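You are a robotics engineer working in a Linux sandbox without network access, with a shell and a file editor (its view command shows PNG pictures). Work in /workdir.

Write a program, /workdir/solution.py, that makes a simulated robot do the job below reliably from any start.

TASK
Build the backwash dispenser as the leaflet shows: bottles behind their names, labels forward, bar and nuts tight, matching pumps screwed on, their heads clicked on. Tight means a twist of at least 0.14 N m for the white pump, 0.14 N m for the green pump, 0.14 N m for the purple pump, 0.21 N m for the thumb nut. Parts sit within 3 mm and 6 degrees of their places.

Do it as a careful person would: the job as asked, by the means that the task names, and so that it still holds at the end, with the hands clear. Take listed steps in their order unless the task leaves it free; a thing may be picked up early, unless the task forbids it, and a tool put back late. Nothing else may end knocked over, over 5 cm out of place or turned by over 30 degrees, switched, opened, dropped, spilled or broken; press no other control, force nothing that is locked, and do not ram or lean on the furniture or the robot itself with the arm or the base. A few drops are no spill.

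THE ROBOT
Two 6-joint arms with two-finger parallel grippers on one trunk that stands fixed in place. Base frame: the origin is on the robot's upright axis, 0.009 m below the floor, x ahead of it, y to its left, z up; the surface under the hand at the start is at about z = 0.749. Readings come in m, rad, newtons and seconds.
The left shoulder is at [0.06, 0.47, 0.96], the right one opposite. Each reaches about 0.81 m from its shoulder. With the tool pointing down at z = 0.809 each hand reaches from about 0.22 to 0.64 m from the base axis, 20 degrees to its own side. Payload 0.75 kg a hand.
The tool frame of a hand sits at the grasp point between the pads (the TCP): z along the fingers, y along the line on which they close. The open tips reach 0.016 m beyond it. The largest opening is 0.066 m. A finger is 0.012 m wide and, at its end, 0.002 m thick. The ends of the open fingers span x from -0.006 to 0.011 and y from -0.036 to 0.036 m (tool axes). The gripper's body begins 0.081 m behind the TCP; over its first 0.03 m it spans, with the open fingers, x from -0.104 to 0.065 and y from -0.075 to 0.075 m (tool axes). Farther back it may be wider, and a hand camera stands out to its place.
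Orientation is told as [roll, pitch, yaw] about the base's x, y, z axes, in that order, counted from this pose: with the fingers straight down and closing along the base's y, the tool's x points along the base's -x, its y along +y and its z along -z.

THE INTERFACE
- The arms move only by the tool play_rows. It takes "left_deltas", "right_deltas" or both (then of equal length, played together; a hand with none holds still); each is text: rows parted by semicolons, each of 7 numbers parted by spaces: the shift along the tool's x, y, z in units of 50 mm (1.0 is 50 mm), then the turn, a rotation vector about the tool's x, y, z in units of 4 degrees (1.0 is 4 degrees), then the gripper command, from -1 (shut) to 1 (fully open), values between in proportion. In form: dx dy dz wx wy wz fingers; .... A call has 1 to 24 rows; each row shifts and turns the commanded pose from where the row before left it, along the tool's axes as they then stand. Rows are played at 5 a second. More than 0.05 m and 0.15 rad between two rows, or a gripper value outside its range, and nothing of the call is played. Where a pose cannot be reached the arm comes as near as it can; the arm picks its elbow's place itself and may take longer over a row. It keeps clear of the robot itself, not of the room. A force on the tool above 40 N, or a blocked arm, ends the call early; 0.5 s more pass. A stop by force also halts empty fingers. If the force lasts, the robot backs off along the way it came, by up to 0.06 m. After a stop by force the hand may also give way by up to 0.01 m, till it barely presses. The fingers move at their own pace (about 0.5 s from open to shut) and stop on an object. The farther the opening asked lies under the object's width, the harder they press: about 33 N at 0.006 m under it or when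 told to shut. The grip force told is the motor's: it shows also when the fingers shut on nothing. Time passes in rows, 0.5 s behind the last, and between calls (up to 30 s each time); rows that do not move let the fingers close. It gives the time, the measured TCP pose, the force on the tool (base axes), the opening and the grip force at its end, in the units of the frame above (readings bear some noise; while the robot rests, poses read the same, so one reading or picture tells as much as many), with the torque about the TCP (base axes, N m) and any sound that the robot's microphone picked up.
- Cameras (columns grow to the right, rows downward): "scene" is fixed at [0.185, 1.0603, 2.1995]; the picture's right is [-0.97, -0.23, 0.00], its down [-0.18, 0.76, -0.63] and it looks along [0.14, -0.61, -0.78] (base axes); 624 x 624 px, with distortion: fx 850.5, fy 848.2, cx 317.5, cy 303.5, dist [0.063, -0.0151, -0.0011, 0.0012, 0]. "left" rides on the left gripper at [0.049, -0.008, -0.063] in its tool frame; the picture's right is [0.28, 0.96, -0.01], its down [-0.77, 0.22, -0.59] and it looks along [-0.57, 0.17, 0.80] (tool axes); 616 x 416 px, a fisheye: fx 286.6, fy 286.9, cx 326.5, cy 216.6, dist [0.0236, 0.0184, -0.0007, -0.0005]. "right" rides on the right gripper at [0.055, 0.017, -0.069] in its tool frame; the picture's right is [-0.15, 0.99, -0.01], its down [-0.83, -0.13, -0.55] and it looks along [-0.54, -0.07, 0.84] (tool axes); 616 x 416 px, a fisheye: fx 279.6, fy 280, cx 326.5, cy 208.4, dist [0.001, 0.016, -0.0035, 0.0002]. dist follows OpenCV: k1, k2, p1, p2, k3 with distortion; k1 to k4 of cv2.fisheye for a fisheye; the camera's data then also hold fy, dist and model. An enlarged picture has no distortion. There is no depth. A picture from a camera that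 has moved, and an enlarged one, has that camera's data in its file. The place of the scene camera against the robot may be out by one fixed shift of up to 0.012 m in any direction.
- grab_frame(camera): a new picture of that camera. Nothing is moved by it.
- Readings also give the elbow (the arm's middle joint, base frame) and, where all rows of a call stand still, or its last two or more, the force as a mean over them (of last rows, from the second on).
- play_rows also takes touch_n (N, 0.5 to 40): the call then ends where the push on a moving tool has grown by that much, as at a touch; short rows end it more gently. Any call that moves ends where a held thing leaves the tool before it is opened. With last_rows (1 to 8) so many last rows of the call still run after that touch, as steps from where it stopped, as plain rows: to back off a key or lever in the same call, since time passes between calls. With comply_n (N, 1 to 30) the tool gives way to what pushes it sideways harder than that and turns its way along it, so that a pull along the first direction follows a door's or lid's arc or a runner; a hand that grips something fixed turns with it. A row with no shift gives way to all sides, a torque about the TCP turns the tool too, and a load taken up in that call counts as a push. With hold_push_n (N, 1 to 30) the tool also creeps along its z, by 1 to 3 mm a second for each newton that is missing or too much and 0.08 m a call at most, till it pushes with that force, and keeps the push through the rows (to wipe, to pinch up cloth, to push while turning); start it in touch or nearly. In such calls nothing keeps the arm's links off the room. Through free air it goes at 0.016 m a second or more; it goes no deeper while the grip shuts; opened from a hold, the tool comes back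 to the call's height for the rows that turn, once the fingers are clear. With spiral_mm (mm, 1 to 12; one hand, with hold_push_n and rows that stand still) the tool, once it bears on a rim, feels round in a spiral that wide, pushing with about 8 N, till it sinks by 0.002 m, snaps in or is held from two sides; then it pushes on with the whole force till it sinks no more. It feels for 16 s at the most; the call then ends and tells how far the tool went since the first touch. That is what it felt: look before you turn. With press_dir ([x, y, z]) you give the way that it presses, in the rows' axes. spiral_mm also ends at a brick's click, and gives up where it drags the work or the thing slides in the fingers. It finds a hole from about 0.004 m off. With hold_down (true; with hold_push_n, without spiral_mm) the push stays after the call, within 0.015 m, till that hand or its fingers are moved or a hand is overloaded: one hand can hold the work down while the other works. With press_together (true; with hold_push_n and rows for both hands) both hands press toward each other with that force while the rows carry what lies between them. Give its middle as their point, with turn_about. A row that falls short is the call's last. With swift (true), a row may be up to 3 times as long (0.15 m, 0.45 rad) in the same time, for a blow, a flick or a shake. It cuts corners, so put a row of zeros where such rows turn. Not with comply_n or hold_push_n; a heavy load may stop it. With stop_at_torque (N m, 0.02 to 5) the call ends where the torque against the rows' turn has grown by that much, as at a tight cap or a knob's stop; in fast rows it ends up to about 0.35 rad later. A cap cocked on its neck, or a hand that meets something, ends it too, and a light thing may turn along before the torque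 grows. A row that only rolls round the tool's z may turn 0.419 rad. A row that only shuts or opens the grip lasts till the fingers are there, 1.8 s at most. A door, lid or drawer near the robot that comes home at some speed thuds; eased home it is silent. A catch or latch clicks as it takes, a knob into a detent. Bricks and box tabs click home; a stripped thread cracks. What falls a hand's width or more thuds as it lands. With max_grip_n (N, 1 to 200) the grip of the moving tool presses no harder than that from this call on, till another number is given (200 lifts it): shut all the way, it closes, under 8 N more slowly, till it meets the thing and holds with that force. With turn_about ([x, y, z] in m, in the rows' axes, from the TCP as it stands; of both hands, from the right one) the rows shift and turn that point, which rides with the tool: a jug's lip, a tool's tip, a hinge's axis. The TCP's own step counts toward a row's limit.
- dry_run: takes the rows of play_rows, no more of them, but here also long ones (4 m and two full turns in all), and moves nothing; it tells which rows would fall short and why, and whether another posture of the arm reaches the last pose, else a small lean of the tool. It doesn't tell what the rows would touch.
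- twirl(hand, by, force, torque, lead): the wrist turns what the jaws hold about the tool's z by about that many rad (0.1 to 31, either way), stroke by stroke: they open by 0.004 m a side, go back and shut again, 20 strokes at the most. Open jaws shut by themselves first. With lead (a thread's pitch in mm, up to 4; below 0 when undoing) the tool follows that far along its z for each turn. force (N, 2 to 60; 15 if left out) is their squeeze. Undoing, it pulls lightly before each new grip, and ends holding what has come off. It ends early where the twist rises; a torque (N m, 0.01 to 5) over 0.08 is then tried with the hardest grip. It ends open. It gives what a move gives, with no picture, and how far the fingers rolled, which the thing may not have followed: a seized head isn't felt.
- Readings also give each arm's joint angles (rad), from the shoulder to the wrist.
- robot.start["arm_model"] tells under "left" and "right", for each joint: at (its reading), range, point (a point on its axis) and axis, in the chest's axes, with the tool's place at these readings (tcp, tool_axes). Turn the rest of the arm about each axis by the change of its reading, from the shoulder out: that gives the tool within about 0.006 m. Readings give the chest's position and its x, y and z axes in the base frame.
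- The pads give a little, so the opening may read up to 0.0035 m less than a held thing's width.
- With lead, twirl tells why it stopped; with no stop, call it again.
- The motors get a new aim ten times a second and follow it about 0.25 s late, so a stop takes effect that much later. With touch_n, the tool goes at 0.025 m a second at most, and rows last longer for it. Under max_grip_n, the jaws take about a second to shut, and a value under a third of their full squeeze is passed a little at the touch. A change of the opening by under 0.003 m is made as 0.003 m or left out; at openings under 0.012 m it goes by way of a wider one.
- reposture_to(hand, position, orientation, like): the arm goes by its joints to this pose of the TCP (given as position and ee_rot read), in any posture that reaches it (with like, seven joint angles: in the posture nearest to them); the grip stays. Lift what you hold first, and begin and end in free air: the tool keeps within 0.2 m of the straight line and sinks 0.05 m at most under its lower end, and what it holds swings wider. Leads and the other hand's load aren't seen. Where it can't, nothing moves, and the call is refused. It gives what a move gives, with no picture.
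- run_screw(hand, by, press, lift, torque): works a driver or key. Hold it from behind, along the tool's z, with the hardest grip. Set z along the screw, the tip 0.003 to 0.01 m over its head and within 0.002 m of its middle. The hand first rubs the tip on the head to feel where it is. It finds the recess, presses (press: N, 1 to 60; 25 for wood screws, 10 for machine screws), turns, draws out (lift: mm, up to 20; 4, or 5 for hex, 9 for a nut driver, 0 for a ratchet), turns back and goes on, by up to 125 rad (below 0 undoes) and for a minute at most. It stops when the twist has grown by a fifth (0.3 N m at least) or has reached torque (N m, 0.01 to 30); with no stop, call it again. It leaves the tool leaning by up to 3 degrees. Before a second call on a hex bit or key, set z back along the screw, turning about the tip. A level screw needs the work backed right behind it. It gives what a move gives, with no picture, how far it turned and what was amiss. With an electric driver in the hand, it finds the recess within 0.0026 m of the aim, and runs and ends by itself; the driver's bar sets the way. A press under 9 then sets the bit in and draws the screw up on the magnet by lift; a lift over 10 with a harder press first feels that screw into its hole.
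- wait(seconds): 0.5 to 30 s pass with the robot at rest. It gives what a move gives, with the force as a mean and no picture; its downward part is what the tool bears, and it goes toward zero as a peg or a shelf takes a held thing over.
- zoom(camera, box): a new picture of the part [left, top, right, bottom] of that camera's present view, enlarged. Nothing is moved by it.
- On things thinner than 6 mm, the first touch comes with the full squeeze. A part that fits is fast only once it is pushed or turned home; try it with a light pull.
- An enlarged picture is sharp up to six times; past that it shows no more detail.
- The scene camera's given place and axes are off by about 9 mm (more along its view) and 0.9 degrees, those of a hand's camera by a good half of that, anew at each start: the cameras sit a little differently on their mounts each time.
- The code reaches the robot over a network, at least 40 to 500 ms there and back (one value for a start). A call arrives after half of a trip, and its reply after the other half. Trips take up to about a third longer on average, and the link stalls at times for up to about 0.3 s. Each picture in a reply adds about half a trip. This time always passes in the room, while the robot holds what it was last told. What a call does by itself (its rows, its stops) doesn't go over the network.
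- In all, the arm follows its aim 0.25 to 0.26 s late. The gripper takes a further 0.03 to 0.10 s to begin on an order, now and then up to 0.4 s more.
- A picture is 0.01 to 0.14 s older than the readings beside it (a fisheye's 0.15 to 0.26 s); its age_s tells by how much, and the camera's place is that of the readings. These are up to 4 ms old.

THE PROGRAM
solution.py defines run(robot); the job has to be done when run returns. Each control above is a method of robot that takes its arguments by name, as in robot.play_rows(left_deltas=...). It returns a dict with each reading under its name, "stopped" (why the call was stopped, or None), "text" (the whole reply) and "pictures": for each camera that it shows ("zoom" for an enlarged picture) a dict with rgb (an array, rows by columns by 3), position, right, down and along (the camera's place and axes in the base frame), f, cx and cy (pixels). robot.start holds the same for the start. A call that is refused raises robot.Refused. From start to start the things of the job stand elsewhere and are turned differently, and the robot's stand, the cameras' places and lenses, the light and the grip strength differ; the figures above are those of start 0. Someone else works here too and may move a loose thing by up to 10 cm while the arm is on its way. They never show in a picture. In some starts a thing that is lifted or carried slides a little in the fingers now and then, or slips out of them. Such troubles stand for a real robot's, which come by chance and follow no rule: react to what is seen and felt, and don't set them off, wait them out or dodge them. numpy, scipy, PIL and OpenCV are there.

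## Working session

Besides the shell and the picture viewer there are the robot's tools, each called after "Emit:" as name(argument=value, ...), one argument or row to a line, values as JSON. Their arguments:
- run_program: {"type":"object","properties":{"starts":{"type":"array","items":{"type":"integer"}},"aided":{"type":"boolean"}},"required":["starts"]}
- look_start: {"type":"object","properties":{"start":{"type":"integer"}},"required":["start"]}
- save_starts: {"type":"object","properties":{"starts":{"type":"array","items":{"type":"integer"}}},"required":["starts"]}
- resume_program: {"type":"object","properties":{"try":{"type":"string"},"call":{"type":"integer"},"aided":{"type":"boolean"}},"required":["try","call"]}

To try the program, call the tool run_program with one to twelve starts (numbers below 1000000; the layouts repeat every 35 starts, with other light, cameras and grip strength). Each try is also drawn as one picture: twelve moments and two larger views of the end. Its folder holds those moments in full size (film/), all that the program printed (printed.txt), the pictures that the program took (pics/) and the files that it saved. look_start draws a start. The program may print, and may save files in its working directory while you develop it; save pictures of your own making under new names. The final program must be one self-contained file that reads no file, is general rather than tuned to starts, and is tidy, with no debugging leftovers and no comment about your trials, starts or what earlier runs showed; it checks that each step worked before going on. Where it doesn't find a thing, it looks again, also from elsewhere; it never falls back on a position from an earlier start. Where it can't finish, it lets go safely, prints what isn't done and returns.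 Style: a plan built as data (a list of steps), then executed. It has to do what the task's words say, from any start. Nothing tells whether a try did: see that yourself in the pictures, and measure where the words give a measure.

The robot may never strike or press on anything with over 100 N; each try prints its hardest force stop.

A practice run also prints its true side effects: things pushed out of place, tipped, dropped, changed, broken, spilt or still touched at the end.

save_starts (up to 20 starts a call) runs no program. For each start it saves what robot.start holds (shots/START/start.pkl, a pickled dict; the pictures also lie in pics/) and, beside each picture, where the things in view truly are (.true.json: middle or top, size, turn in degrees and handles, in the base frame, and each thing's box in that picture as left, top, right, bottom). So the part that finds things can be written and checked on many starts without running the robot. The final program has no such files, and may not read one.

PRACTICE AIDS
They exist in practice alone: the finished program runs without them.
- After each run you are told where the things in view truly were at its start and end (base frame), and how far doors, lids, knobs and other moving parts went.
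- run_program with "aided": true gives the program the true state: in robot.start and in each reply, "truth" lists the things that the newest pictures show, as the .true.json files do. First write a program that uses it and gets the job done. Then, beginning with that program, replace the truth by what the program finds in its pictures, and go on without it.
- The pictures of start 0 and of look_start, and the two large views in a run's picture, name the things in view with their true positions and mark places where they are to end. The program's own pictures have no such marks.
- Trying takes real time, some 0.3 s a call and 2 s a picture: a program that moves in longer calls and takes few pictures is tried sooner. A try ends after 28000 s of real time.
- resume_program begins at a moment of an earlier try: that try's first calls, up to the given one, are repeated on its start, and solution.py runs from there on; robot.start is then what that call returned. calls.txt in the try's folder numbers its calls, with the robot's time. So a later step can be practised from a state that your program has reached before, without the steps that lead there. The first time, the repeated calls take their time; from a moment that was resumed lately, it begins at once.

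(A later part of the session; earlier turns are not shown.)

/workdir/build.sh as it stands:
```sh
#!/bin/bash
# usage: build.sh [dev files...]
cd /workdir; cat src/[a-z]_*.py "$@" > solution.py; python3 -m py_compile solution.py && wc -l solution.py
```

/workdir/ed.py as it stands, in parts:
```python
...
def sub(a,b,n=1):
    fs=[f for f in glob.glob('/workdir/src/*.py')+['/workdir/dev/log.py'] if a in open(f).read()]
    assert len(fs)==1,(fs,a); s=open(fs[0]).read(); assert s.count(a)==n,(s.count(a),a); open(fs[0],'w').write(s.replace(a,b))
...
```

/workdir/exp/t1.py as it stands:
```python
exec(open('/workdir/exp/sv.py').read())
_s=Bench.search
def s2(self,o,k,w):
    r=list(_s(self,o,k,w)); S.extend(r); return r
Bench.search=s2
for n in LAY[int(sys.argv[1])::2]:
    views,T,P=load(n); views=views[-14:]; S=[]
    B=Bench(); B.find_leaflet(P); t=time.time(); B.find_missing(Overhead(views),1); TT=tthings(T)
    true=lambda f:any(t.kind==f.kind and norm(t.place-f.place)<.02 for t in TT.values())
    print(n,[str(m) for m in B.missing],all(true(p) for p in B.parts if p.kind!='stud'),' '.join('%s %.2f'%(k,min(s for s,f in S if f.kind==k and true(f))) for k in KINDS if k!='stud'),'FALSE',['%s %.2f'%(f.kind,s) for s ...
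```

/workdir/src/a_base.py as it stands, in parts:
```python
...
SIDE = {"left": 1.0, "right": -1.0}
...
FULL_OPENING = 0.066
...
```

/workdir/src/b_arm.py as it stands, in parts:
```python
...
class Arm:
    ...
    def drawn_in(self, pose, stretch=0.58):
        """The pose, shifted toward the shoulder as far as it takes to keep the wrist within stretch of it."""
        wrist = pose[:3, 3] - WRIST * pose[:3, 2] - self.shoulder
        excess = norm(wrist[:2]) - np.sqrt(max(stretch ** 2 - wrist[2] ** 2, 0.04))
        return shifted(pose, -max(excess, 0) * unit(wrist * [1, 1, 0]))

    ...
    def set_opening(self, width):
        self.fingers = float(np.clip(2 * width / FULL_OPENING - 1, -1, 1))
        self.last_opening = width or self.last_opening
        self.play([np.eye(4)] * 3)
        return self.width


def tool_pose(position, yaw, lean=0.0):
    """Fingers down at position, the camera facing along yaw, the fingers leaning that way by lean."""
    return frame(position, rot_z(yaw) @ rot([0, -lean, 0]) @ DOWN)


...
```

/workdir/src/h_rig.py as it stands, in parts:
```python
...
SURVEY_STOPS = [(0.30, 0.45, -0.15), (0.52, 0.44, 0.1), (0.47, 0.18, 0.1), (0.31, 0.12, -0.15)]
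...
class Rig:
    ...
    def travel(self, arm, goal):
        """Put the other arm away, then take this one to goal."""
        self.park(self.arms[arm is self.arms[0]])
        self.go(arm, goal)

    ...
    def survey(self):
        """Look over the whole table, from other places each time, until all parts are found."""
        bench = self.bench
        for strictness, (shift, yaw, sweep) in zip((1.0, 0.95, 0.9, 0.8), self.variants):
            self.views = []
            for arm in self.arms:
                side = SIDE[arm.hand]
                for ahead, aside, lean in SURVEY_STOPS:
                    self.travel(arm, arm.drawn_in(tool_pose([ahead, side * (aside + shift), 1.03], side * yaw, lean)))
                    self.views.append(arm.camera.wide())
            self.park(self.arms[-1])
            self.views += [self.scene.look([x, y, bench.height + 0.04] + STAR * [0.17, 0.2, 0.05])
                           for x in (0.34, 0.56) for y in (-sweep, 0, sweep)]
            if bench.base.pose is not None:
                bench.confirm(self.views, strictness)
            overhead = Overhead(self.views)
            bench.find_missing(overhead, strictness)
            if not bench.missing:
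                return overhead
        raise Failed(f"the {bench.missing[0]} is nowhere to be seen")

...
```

```bash
cd /workdir && cat src/b_arm.py | sed -n 1,215p
```

```text
# ---------------------------------------------------------------- the arms

class Arm:
    """One arm. Poses are true ones: the readings corrected by the calibrated errors."""

    # joint zeros (6), camera shift (3) and turn (3), foot shift (3) and lean (2)
    ERROR_SPREAD = np.array([0.03, 0.015, 0.015, 0.06, 0.06, 0.06] + [0.005] * 3 + [0.006] * 3
                            + [0.004] * 3 + [0.008] * 2)
    LEAST_ELBOW = 0.22
    JOINT_MARGIN = 0.07

    def __init__(self, robot, hand):
        self.robot, self.hand = robot, hand
        self.chain = Chain(robot.start, hand)
        self.shoulder = self.chain.shoulder
        self.errors = np.zeros(len(self.ERROR_SPREAD))
        self.fingers, self.last_opening = 1.0, FULL_OPENING
        self.lead = np.zeros(6)
        self.held, self.hold = None, None  # the thing in the fingers, and its pose in the tool's frame
        self.taken_from = None
        self.read(robot.start)
        self.camera = Camera(robot, hand, self)
        self.told_mount = inverse(self.chain.pose(self.q)) @ self.camera.told
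        self.rest = tool_pose([0.17, SIDE[hand] * 0.72, 1.06], SIDE[hand] * 1.1)  # out to the side, in nobody's way

    def read(self, reply):
        hand = self.hand
        q = np.array(reply[hand + "_joint angles"])[JOINTS]
        told = frame(reply[hand + "_position"], Rotation.from_euler("xyz", reply[hand + "_ee_rot"]).as_matrix() @ DOWN)
        tool, jacobian = self.chain.jacobian(q)
        weight = np.array([5.0] * 3 + [1.0] * 3)
        a = jacobian * weight[:, None]
        self.q = q + np.linalg.solve(a.T @ a + np.eye(6), a.T @ (gap(tool, told) * weight))
        self.reply = reply
        self.width = reply[hand + "_gripper_width"]
        self.force = np.array(reply.get(hand + "_mean force", reply[hand + "_contact_force"]))
        return reply

    def foot(self):
        """How the whole arm stands off its nominal place."""
        origin = frame(self.chain.points[0])
        return nudged(origin, np.append(self.errors[12:], 0.0)) @ inverse(origin)

    def pose_at(self, q):
        return self.foot() @ self.chain.pose(q + self.errors[:6])

    @property
    def pose(self):
        return self.pose_at(self.q)

    @property
    def mount(self):
        return nudged(self.told_mount, self.errors[6:12])

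    @property
    def stick(self):
        """How far each joint's aim has to lead before the joint follows."""
        return np.array([0.003, 0.007 + 0.028 * self.distance(self.chain.pose(self.q)[:3, 3]), 0.008, 0.0015, 0.0015, 0.001])

    def distance(self, point):
        return norm(np.asarray(point)[..., :2] - self.shoulder[:2])

    def outward(self, point):
        return bearing(np.asarray(point)[:2] - self.shoulder[:2])

    def strain(self, poses):
        """How ill each of many tool poses suits the arm: 0 at ease, 1 nearly stretched, infinite out of reach."""
        wrist = poses[..., :3, 3] - WRIST * poses[..., :3, 2] - self.shoulder
        stretch, out = norm(wrist), unit(wrist * [1, 1, 0])
        slope = (np.arcsin(wrist[..., 2] / stretch) - np.arccos(np.minimum(stretch / 0.606, 1)))[..., None]
        forearm = out * np.cos(slope) + UP * np.sin(slope)
        hinge = unit(np.cross(forearm, poses[..., :3, 2]))
        twist, pitch = angle_between(hinge, np.cross(UP, out)), angle_between(forearm, poses[..., :3, 2])
        roll = angle_between(hinge, poses[..., :3, 1])
        reached = (stretch > 0.22) & (stretch < 0.584) & (pitch > 0.2) & (pitch < 2.0) & (twist < 1.5) & (roll < 2.7)
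        strain = (np.maximum(stretch - 0.5, 0) / 0.07) ** 2 + 0.02 * roll ** 2 + 0.2 * twist ** 2 / pitch
        return np.where(reached, strain + 2 * np.maximum(0.6 - pitch, 0), np.inf)

    def solve(self, goal, near=None):
        """Joint readings that put the tool at goal, well inside the arm's limits, or None."""
        wrist = goal[:3, 3] - WRIST * goal[:3, 2]
        if not 0.17 < norm(wrist - self.shoulder) < 0.61:
            return None
        if near is None:
            swing = self.outward(wrist)
            roll = wrap(swing - bearing(goal[:, 1]) + np.pi / 2)
            near = np.array([-SIDE[self.hand] * swing, 0.5, 1.1, 0.0, 1.4, -SIDE[self.hand] * roll])
        q = self.chain.solve(inverse(self.foot()) @ goal, near + self.errors[:6])
        if q is None:
            return None
        q = q - self.errors[:6]
        q[5] = wrap(q[5])
        inside = np.all(q > self.chain.low + self.JOINT_MARGIN) and np.all(q < self.chain.high - self.JOINT_MARGIN)
        return q if inside and q[2] > self.LEAST_ELBOW and q[4] > 0.08 else None

    def drawn_in(self, pose, stretch=0.58):
        """The pose, shifted toward the shoulder as far as it takes to keep the wrist within stretch of it."""
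        wrist = pose[:3, 3] - WRIST * pose[:3, 2] - self.shoulder
        excess = norm(wrist[:2]) - np.sqrt(max(stretch ** 2 - wrist[2] ** 2, 0.04))
        return shifted(pose, -max(excess, 0) * unit(wrist * [1, 1, 0]))

    def row(self, step):
        values = np.concatenate([step[:3, 3] / 0.05, np.degrees(rotvec(step[:3, :3])) / 4, [self.fingers]])
        return " ".join("%.5f" % v for v in values)

    def play(self, steps, **options):
        """Play steps given in the tool's frame. True if all of them ran."""
        for first in range(0, len(steps), 24):
            rows = ";".join(self.row(step) for step in steps[first:first + 24])
            reply = self.read(self.robot.play_rows(**{self.hand + "_deltas": rows}, **options))
            if self.held and reply["stopped"]:
                self.read(self.robot.wait(seconds=1))
            if self.held and self.width < 0.012:
                thing, self.held = self.held, None
                raise Setback(f"the {thing} slipped out of the fingers", thing)
            if reply["stopped"] or "out of reach" in reply["text"]:
                return False
        return True

    def follow(self, poses, rest=0, **options):
        steps = []
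        for a, b in zip(poses, poses[1:]):
            twist = gap(a, b)
            count = int(max(norm(twist[:3]) / 0.049, norm(twist[3:]) / 0.148)) + 1
            between = [nudged(a, twist * k / count) for k in range(count + 1)]
            steps += [inverse(c) @ d for c, d in zip(between, between[1:])]
        return self.play(steps + [np.eye(4)] * rest, **options)

    def command(self, turns, **options):
        """Turn the joints' aims through the given offsets, and keep track of how far they lead the joints."""
        before = self.q
        done = self.follow([self.chain.pose(self.q + self.lead + turn) for turn in [0, *turns]], **options)
        self.lead = done * self.lead_after(turns[-1], self.q - before)
        return done

    def lead_after(self, asked, moved):
        """A joint that has moved is at the limit of its friction, whatever the sums say."""
        lead, limit = self.lead + asked - moved, 0.8 * self.stick * np.sign(moved)
        sure = np.clip(np.abs(moved) / 0.002 - 0.3, 0, 1) * (asked * moved > 0)
        return np.clip(lead + sure * (limit - lead), -self.stick, self.stick)

    def swing(self, route, pace=0.04):
        """Go through a list of joint postures, with a soft start and end."""
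        route = np.array([self.q] + list(route))
        fine = np.vstack([np.linspace(a, b, 16, endpoint=False) for a, b in zip(route, route[1:])] + [route[-1:]])
        poses = [self.pose_at(q) for q in fine]
        twists = np.array([gap(a, b) for a, b in zip(poses, poses[1:])])
        rows = np.append(0, np.cumsum(np.maximum(norm(twists[:, :3]) / pace, norm(twists[:, 3:]) / 0.135) + 1e-9))
        speed = np.array([0.3, 0.7] + [1.0] * max(0, int(np.ceil(rows[-1] - 2.3))) + [0.75, 0.4, 0.15])
        marks = np.cumsum(speed) * rows[-1] / speed.sum()
        turns = np.array([np.interp(marks, rows, fine[:, j]) for j in range(6)]).T - self.q
        lead, stick = self.lead, 0.6 * self.stick
        for turn, change in zip(turns, np.diff(turns, axis=0, prepend=0)):
            lead = np.clip(lead + 2 * change, -stick, stick)
            turn += lead - self.lead
        return self.command(turns, rest=1)

    def step(self, goal, pace=0.008):
        """One short move to goal through free air. Each joint's friction is taken up first."""
        target = self.chain.solve(inverse(self.foot()) @ goal, self.q + self.errors[:6])
        if target is None:
            return False
        turn = target - self.errors[:6] - self.q
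        take_up = np.sign(turn) * np.maximum(0.85 * self.stick - np.sign(turn) * self.lead, 0)
        twist = gap(self.pose, goal)
        count = int(max(norm(twist[:3]) / pace, norm(twist[3:]) / 0.1)) + 1
        return self.command([take_up + turn * k / count for k in range(count + 1)])

    def glide(self, goal):
        """A straight move to goal, in steps that each make up for the errors of the last."""
        start = self.pose
        twist = gap(start, goal)
        count = int(norm(twist[:3]) / 0.03) + 1
        for k in range(count):
            if not any(self.step(nudged(start, twist * (k + 1) / count)) for _ in range(2)):
                raise Setback("the hand can't go on")

    def nudge(self, key, shift):
        """A fine shift of the key point, which is given in the tool's frame.

        Rows that don't turn the tool are followed best, so this finds the one that, after friction, gives the shift.
        """
        tool, jacobian = self.chain.jacobian(self.q)
        by_joints = jacobian[:3] - skew(tool[:3, :3] @ key) @ jacobian[3:]
        by_shift = np.linalg.inv(self.chain.jacobian(self.q + self.lead)[1])[:, :3]
        asked, stick = np.zeros(3), 0.8 * self.stick
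        for _ in range(40):
            lead = self.lead + by_shift @ asked
            free = lead - np.clip(lead, np.minimum(-stick, self.lead), np.maximum(stick, self.lead))
            asked += 0.5 * (shift - by_joints @ free) - 0.02 * asked
        return self.slide(asked)

    def lower(self, key, target, mouth, play):
        """Bring the key point down on target, and give the height above it at which it arrives or is held up.

        From the height mouth down, the way is narrow: there the key point has to be within play of the plumb line.
        """
        unmet, waits = 0.0, 0
        off = target - apply(self.pose, key)
        for _ in range(70):
            over = -off[2] - mouth
            if off[2] > -0.0005 or self.force[2] > 10 or unmet > (0.012 if over > 0.005 else 0.006):
                break
            drop = np.clip(0.35 * over, 0.0015, 0.008) if over > -0.003 else min(0.003, 0.0005 - off[2])
            if 0 < over < 0.004 and norm(off[:2]) > play and waits < 6:
                drop, waits = 0.0002, waits + 1
            self.nudge(key, np.append(0.8 * off[:2], -drop))
            before, off = off, target - apply(self.pose, key)
            sunk = off[2] - before[2]
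            unmet = max(unmet + drop - 2 * max(sunk, 0.0), 0.0)
        return -off[2]

    def slide(self, shift, pace=0.003, **options):
```

```bash
cd /workdir && (timeout 550 python3 exp/t1.py 0 > /tmp/t1_0.txt 2>&1 & timeout 550 python3 exp/t1.py 1 > /tmp/t1_1.txt 2>&1; wait); cat /tmp/t1_0.txt /tmp/t1_1.txt | cut -c1-170
```

```text
0 [] True base 0.82 bottle 0.62 bar 0.85 pump 0.60 head 0.70 nut 0.76 FALSE ['base 0.35', 'base 0.37', 'bottle 0.32', 'bottle 0.29', 'bottle 0.30', 'bottle 0.32', 'bottle
2 [] True base 0.79 bottle 0.57 bar 0.79 pump 0.59 head 0.29 nut 0.72 FALSE ['base 0.31', 'base 0.42', 'bottle 0.29', 'bottle 0.21', 'bottle 0.26', 'bottle 0.29', 'bottle
4 [] True base 0.77 bottle 0.63 bar 0.81 pump 0.56 head 0.63 nut 0.71 FALSE ['base 0.43', 'base 0.43', 'bottle 0.33', 'bottle 0.22', 'bottle 0.24', 'bottle 0.26', 'bottle
6 [] True base 0.69 bottle 0.58 bar 0.85 pump 0.55 head 0.63 nut 0.69 FALSE ['base 0.34', 'base 0.33', 'bottle 0.33', 'bottle 0.34', 'bottle 0.26', 'bottle 0.28', 'bar 0.
9 [] True base 0.69 bottle 0.53 bar 0.75 pump 0.56 head 0.74 nut 0.77 FALSE ['base 0.37', 'bottle 0.23', 'bottle 0.32', 'bottle 0.24', 'bottle 0.27', 'bottle 0.22', 'bott
12 [] True base 0.75 bottle 0.58 bar 0.78 pump 0.53 head 0.71 nut 0.71 FALSE ['base 0.32', 'base 0.30', 'bottle 0.28', 'bottle 0.35', 'bottle 0.30', 'bottle 0.36', 'bottl
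1 [] True base 0.69 bottle 0.55 bar 0.86 pump 0.63 head 0.70 nut 0.71 FALSE ['base 0.39', 'base 0.36', 'bottle 0.24', 'bottle 0.31', 'bottle 0.23', 'bottle 0.21', 'bottle
3 [] True base 0.78 bottle 0.61 bar 0.88 pump 0.57 head 0.65 nut 0.71 FALSE ['base 0.43', 'base 0.43', 'bottle 0.35', 'bottle 0.28', 'bottle 0.24', 'bottle 0.27', 'bottle
5 [] True base 0.62 bottle 0.60 bar 0.80 pump 0.58 head 0.73 nut 0.62 FALSE ['base 0.28', 'bottle 0.33', 'bottle 0.22', 'bottle 0.21', 'bar 0.48', 'bar 0.59', 'pump 0.24'
8 [] True base 0.78 bottle 0.61 bar 0.74 pump 0.63 head 0.67 nut 0.74 FALSE ['base 0.26', 'bottle 0.22', 'bottle 0.24', 'bottle 0.21', 'bottle 0.36', 'bottle 0.22', 'bott
10 [] True base 0.82 bottle 0.65 bar 0.88 pump 0.60 head 0.65 nut 0.73 FALSE ['base 0.34', 'bottle 0.33', 'bottle 0.28', 'bottle 0.28', 'bottle 0.25', 'bottle 0.30', 'bot
13 [] True base 0.73 bottle 0.60 bar 0.88 pump 0.55 head 0.61 nut 0.70 FALSE ['base 0.24', 'base 0.40', 'bottle 0.29', 'bottle 0.25', 'bottle 0.29', 'bottle 0.22', 'bottl
```

```bash
cd /workdir && sed -n 215,367p src/b_arm.py; cat sumlog.py
```

```text
    def slide(self, shift, pace=0.003, **options):
        """Shift the command without turning it."""
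        before = self.q
        tool, jacobian = self.chain.jacobian(self.q + self.lead)
        count = int(norm(shift) / pace) + 1
        done = self.play([frame(shift @ tool[:3, :3] / count)] * count, **options)
        self.lead = done * self.lead_after(np.linalg.inv(jacobian)[:, :3] @ shift, self.q - before)
        return done

    def set_opening(self, width):
        self.fingers = float(np.clip(2 * width / FULL_OPENING - 1, -1, 1))
        self.last_opening = width or self.last_opening
        self.play([np.eye(4)] * 3)
        return self.width


def tool_pose(position, yaw, lean=0.0):
    """Fingers down at position, the camera facing along yaw, the fingers leaning that way by lean."""
    return frame(position, rot_z(yaw) @ rot([0, -lean, 0]) @ DOWN)


# ---------------------------------------------------------------- the cameras

# the corners of one finger in the tool's frame, y counted from its pad
FINGER = np.array([[-3, 0, 16.5], [9, 0, 16.5], [-3, 3, 16.5], [9, 3, 16.5], [-3, 0, 4], [9, 0, 4],
                   [-31, 6, -62], [31, 6, -50], [-31, 27, -80], [31, 24, -50], [-31, 8, -80]]) / 1000


def sample(image, pixels):
    pixels = np.asarray(pixels, np.float32)
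    flat = np.clip(pixels.reshape(len(pixels), -1, 2), -10, 2000)
    values = cv2.remap(image, flat, None, cv2.INTER_LINEAR, borderMode=cv2.BORDER_REPLICATE)
    return values.reshape(pixels.shape[:-1] + image.shape[2:])


class View:
    """An undistorted picture and the pose of its camera. A hand's view also knows of the fingers and their load."""

    def __init__(self, rgb, f, centre, pose, arm=None):
        self.rgb, self.f, self.centre, self.pose = rgb, f, centre, pose
        self.tool, self.carried = None, []
        if arm:
            self.tool, self.opening = pose @ inverse(arm.mount), arm.width
            self.carried = [Thing(arm.held.kind, self.tool @ arm.hold, arm.held.size)] if arm.held else []

    @property
    def eye(self):
        return self.pose[:3, 3]

    def project(self, points):
        p = (np.asarray(points) - self.eye) @ self.pose[:3, :3]
        return p[..., :2] / np.maximum(p[..., 2:], 0.005) * self.f + self.centre

    def rays(self, pixels):
        xy = (np.asarray(pixels) - self.centre) / self.f
        return unit(np.concatenate([xy, np.ones(xy.shape[:-1] + (1,))], -1) @ self.pose[:3, :3].T)

    def from_above(self, image, corner, cell, cells):
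        """An image of this view's size, cast onto a level grid."""
        to_camera = self.pose[:3, :3].T @ np.c_[[0, cell, 0], [cell, 0, 0], corner - self.eye]
        warp = np.array([[self.f, 0, self.centre[0]], [0, self.f, self.centre[1]], [0, 0, 1]]) @ to_camera
        return cv2.warpPerspective(image, warp, cells[::-1], flags=cv2.WARP_INVERSE_MAP | cv2.INTER_LINEAR,
                                   borderMode=cv2.BORDER_REPLICATE)

    @cached_property
    def log(self):
        return np.log(cv2.GaussianBlur(self.rgb.astype(np.float32), (0, 0), 0.8) + 20)

    @cached_property
    def free(self):
        """1 where the picture shows the room, 0 on the camera's own fingers and at the border."""
        free = np.pad(np.ones(np.array(self.rgb.shape[:2]) - 8, np.uint8), 4)
        for side in (-1, 1) if self.tool is not None else ():
            corners = (FINGER + [0, self.opening / 2, 0]) * [1, side, 1]
            cv2.fillConvexPoly(free, cv2.convexHull(self.project(apply(self.tool, corners)).astype(np.int32)), 0)
        return free

    def sees(self, points, things=()):
        seen = (sample(self.free, self.project(points)) > 0) & ((points - self.eye) @ self.pose[:3, 2] > 0.02)
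        for thing in [*things, *self.carried]:
            if seen.any():
                seen[seen] = ~thing.hides(points[seen], self.eye)
        return seen


class Photo(View):
    """A view that a camera has just given. Its pose can be worked out anew as the calibration improves."""

    def __init__(self, camera, picture):
        super().__init__(np.ascontiguousarray(picture["rgb"], np.uint8), picture["f"],
                         np.array([picture["cx"], picture["cy"]]) - 0.5, camera.pose, camera.arm)
        self.camera, self.told, self.q = camera, camera_pose(picture), camera.arm and camera.arm.q
        self.place()

    def place(self):
        arm = self.camera.arm
        if arm:
            self.tool = arm.pose_at(self.q)
            mount = inverse(arm.chain.pose(self.q)) @ self.told
            mount = nudged(arm.told_mount, 0.5 * gap(arm.told_mount, mount))
            self.pose = self.tool @ nudged(mount, arm.errors[6:12])
        else:
            self.pose = nudged(self.told, self.camera.errors)


class Camera:
    ERROR_SPREAD = np.array([0.015] * 3 + [0.015] * 3)

    def __init__(self, robot, name, arm=None):
        self.robot, self.name, self.arm = robot, name, arm
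        picture = robot.start["pictures"][name]
        self.size = np.array(picture["rgb"].shape[1::-1])
        self.focal = np.array([picture["f"], picture.get("fy", picture["f"])])
        self.centre = np.array([picture["cx"], picture["cy"]])
        self.bend = np.array(picture.get("dist", [0.0, 0.0]))[:2]
        self.fisheye = picture.get("model") == "fisheye"
        self.told = camera_pose(picture)
        self.errors = np.zeros(6)

    @property
    def pose(self):
        return self.arm.pose @ self.arm.mount if self.arm else nudged(self.told, self.errors)

    def pixels(self, points):
        """Where points lie in the camera's plain, distorted picture."""
        p = apply(inverse(self.pose), points)
        radius = np.arctan2(norm(p[:, :2]), p[:, 2])
        radius = np.minimum(radius, 1.3) if self.fisheye else np.tan(np.minimum(radius, 0.9))
        radius = radius * (1 + self.bend[0] * radius ** 2 + self.bend[1] * radius ** 4)
        return unit(p[:, :2]) * radius[:, None] * self.focal + self.centre

    def zoom(self, middle, half):
        half = np.clip(half, 40, self.size.min() / 2 - 1)
        limit = np.minimum(self.size / 2, 235) if self.fisheye else self.size / 2
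        middle = np.clip(middle, self.size / 2 - limit + half, self.size / 2 + limit - half)
        box = [int(round(v)) for v in (*(middle - half), *(middle + half))]
        return Photo(self, self.robot.zoom(camera=self.name, box=box)["pictures"]["zoom"])

    def preview(self, tool):
        """A blank view, to tell what would show with the hand at that pose."""
        return View(np.zeros((160, 160, 3), np.uint8), 100, np.array([80, 80]), tool @ self.arm.mount, self.arm)

    def wide(self):
        return self.zoom(self.size / 2, 190 if self.fisheye else 1000)

    def look(self, points):
        """An enlarged picture that takes in the points."""
        pixels = np.clip(self.pixels(points), 0, self.size)
        low, high = pixels.min(0), pixels.max(0)
        return self.zoom((low + high) / 2, (high - low).max() / 2)

    def look_at(self, thing, margin):
        return self.look((thing.outer(thing.shape.points[::3])[:, None] + margin * STAR).reshape(-1, 3))
import sys,glob,re,numpy as np
for d in sorted(glob.glob('/workdir/runs/%s_start*'%sys.argv[1]),key=lambda d:int(d.split('start')[-1])):
    L=[re.sub(' +',' ',l.rstrip()) for l in open(d+'/log.txt')]
    J=[l for l in L if ' J ' in l]; bad=[]
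    for l in J:
        n=l.split(' J ')[1].split(' [')[0]; v=np.array(l.split('[')[1].split(']')[0].split(),float); y,t=map(float,l.split(']')[1].split()); k=n.split()[-1]
        x=min(abs(abs(v[0])-a) for a in ((138,) if k=='nut' else (0,) if k=='bar' else (0,75)))
        yy=abs((y+90)%180-90) if k=='bar' else abs(y) if k in('bottle','head') else 0
        if x>2 or abs(v[1]+(11.2 if k=='head' else 0))>2 or abs(v[2])>1.7 or yy>3 or t>3: bad.append('%s %s y%d t%d'%(k,v,y,t))
    steps=[l for l in L if 'STEP' in l]
    print('==',d.split('start')[-1],L[-1].split()[0],steps[-1].split('STEP')[1][:40] if steps else '','J%d'%len(J),'BAD %d %s'%(len(bad),bad[:1] if len(bad)>3 else bad) if bad else 'ok')
    seen={}
    for l in L:
        l=re.sub(r'stops so far[^|]*\|? ?|; the commanded.*|stopped in row \d+ | Setback','',l)
        if re.search(sys.argv[2] if len(sys.argv)>2 else r'EXC|MOVED|Error|!! (?!\(\w+ hand\): the torque|heard: snap).',l): a,b=l.split(' ',1); seen.setdefault(b[:90],[]).append(a.split('/')[0])
    for b,a in list(seen.items())[:9]: print('   ',','.join(a[:5]),b)
```

```bash
cd /workdir && cat ed.py && cat > /tmp/e.py <<'E'
from ed import *
sub('''                side = SIDE[arm.hand]
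                for ahead, aside, lean in SURVEY_STOPS:
                    self.travel(arm, arm.drawn_in(tool_pose([ahead, side * (aside + shift), 1.03], side * yaw, lean)))
''','''                side = SIDE[arm.hand]
                for ahead, aside, lean in SURVEY_STOPS:
                    self.travel(arm, arm.drawn_in(tool_pose([ahead, side * (aside + shift), 1.03], side * yaw, lean)))
                    if arm.fingers < 1:
                        arm.set_opening(FULL_OPENING)
''')
E
PYTHONPATH=. python3 /tmp/e.py && ./build.sh dev/log.py
```

```text
import glob
def sub(a,b,n=1):
    fs=[f for f in glob.glob('/workdir/src/*.py')+['/workdir/dev/log.py'] if a in open(f).read()]
    assert len(fs)==1,(fs,a); s=open(fs[0]).read(); assert s.count(a)==n,(s.count(a),a); open(fs[0],'w').write(s.replace(a,b))
def between(a,z,b):
    fs=[f for f in glob.glob('/workdir/src/*.py')+['/workdir/dev/log.py'] if a in open(f).read()]
    assert len(fs)==1,(fs,a); s=open(fs[0]).read(); i=s.index(a); j=s.index(z,i) if z else len(s); open(fs[0],'w').write(s[:i]+b+s[j:])
2578 solution.py
```

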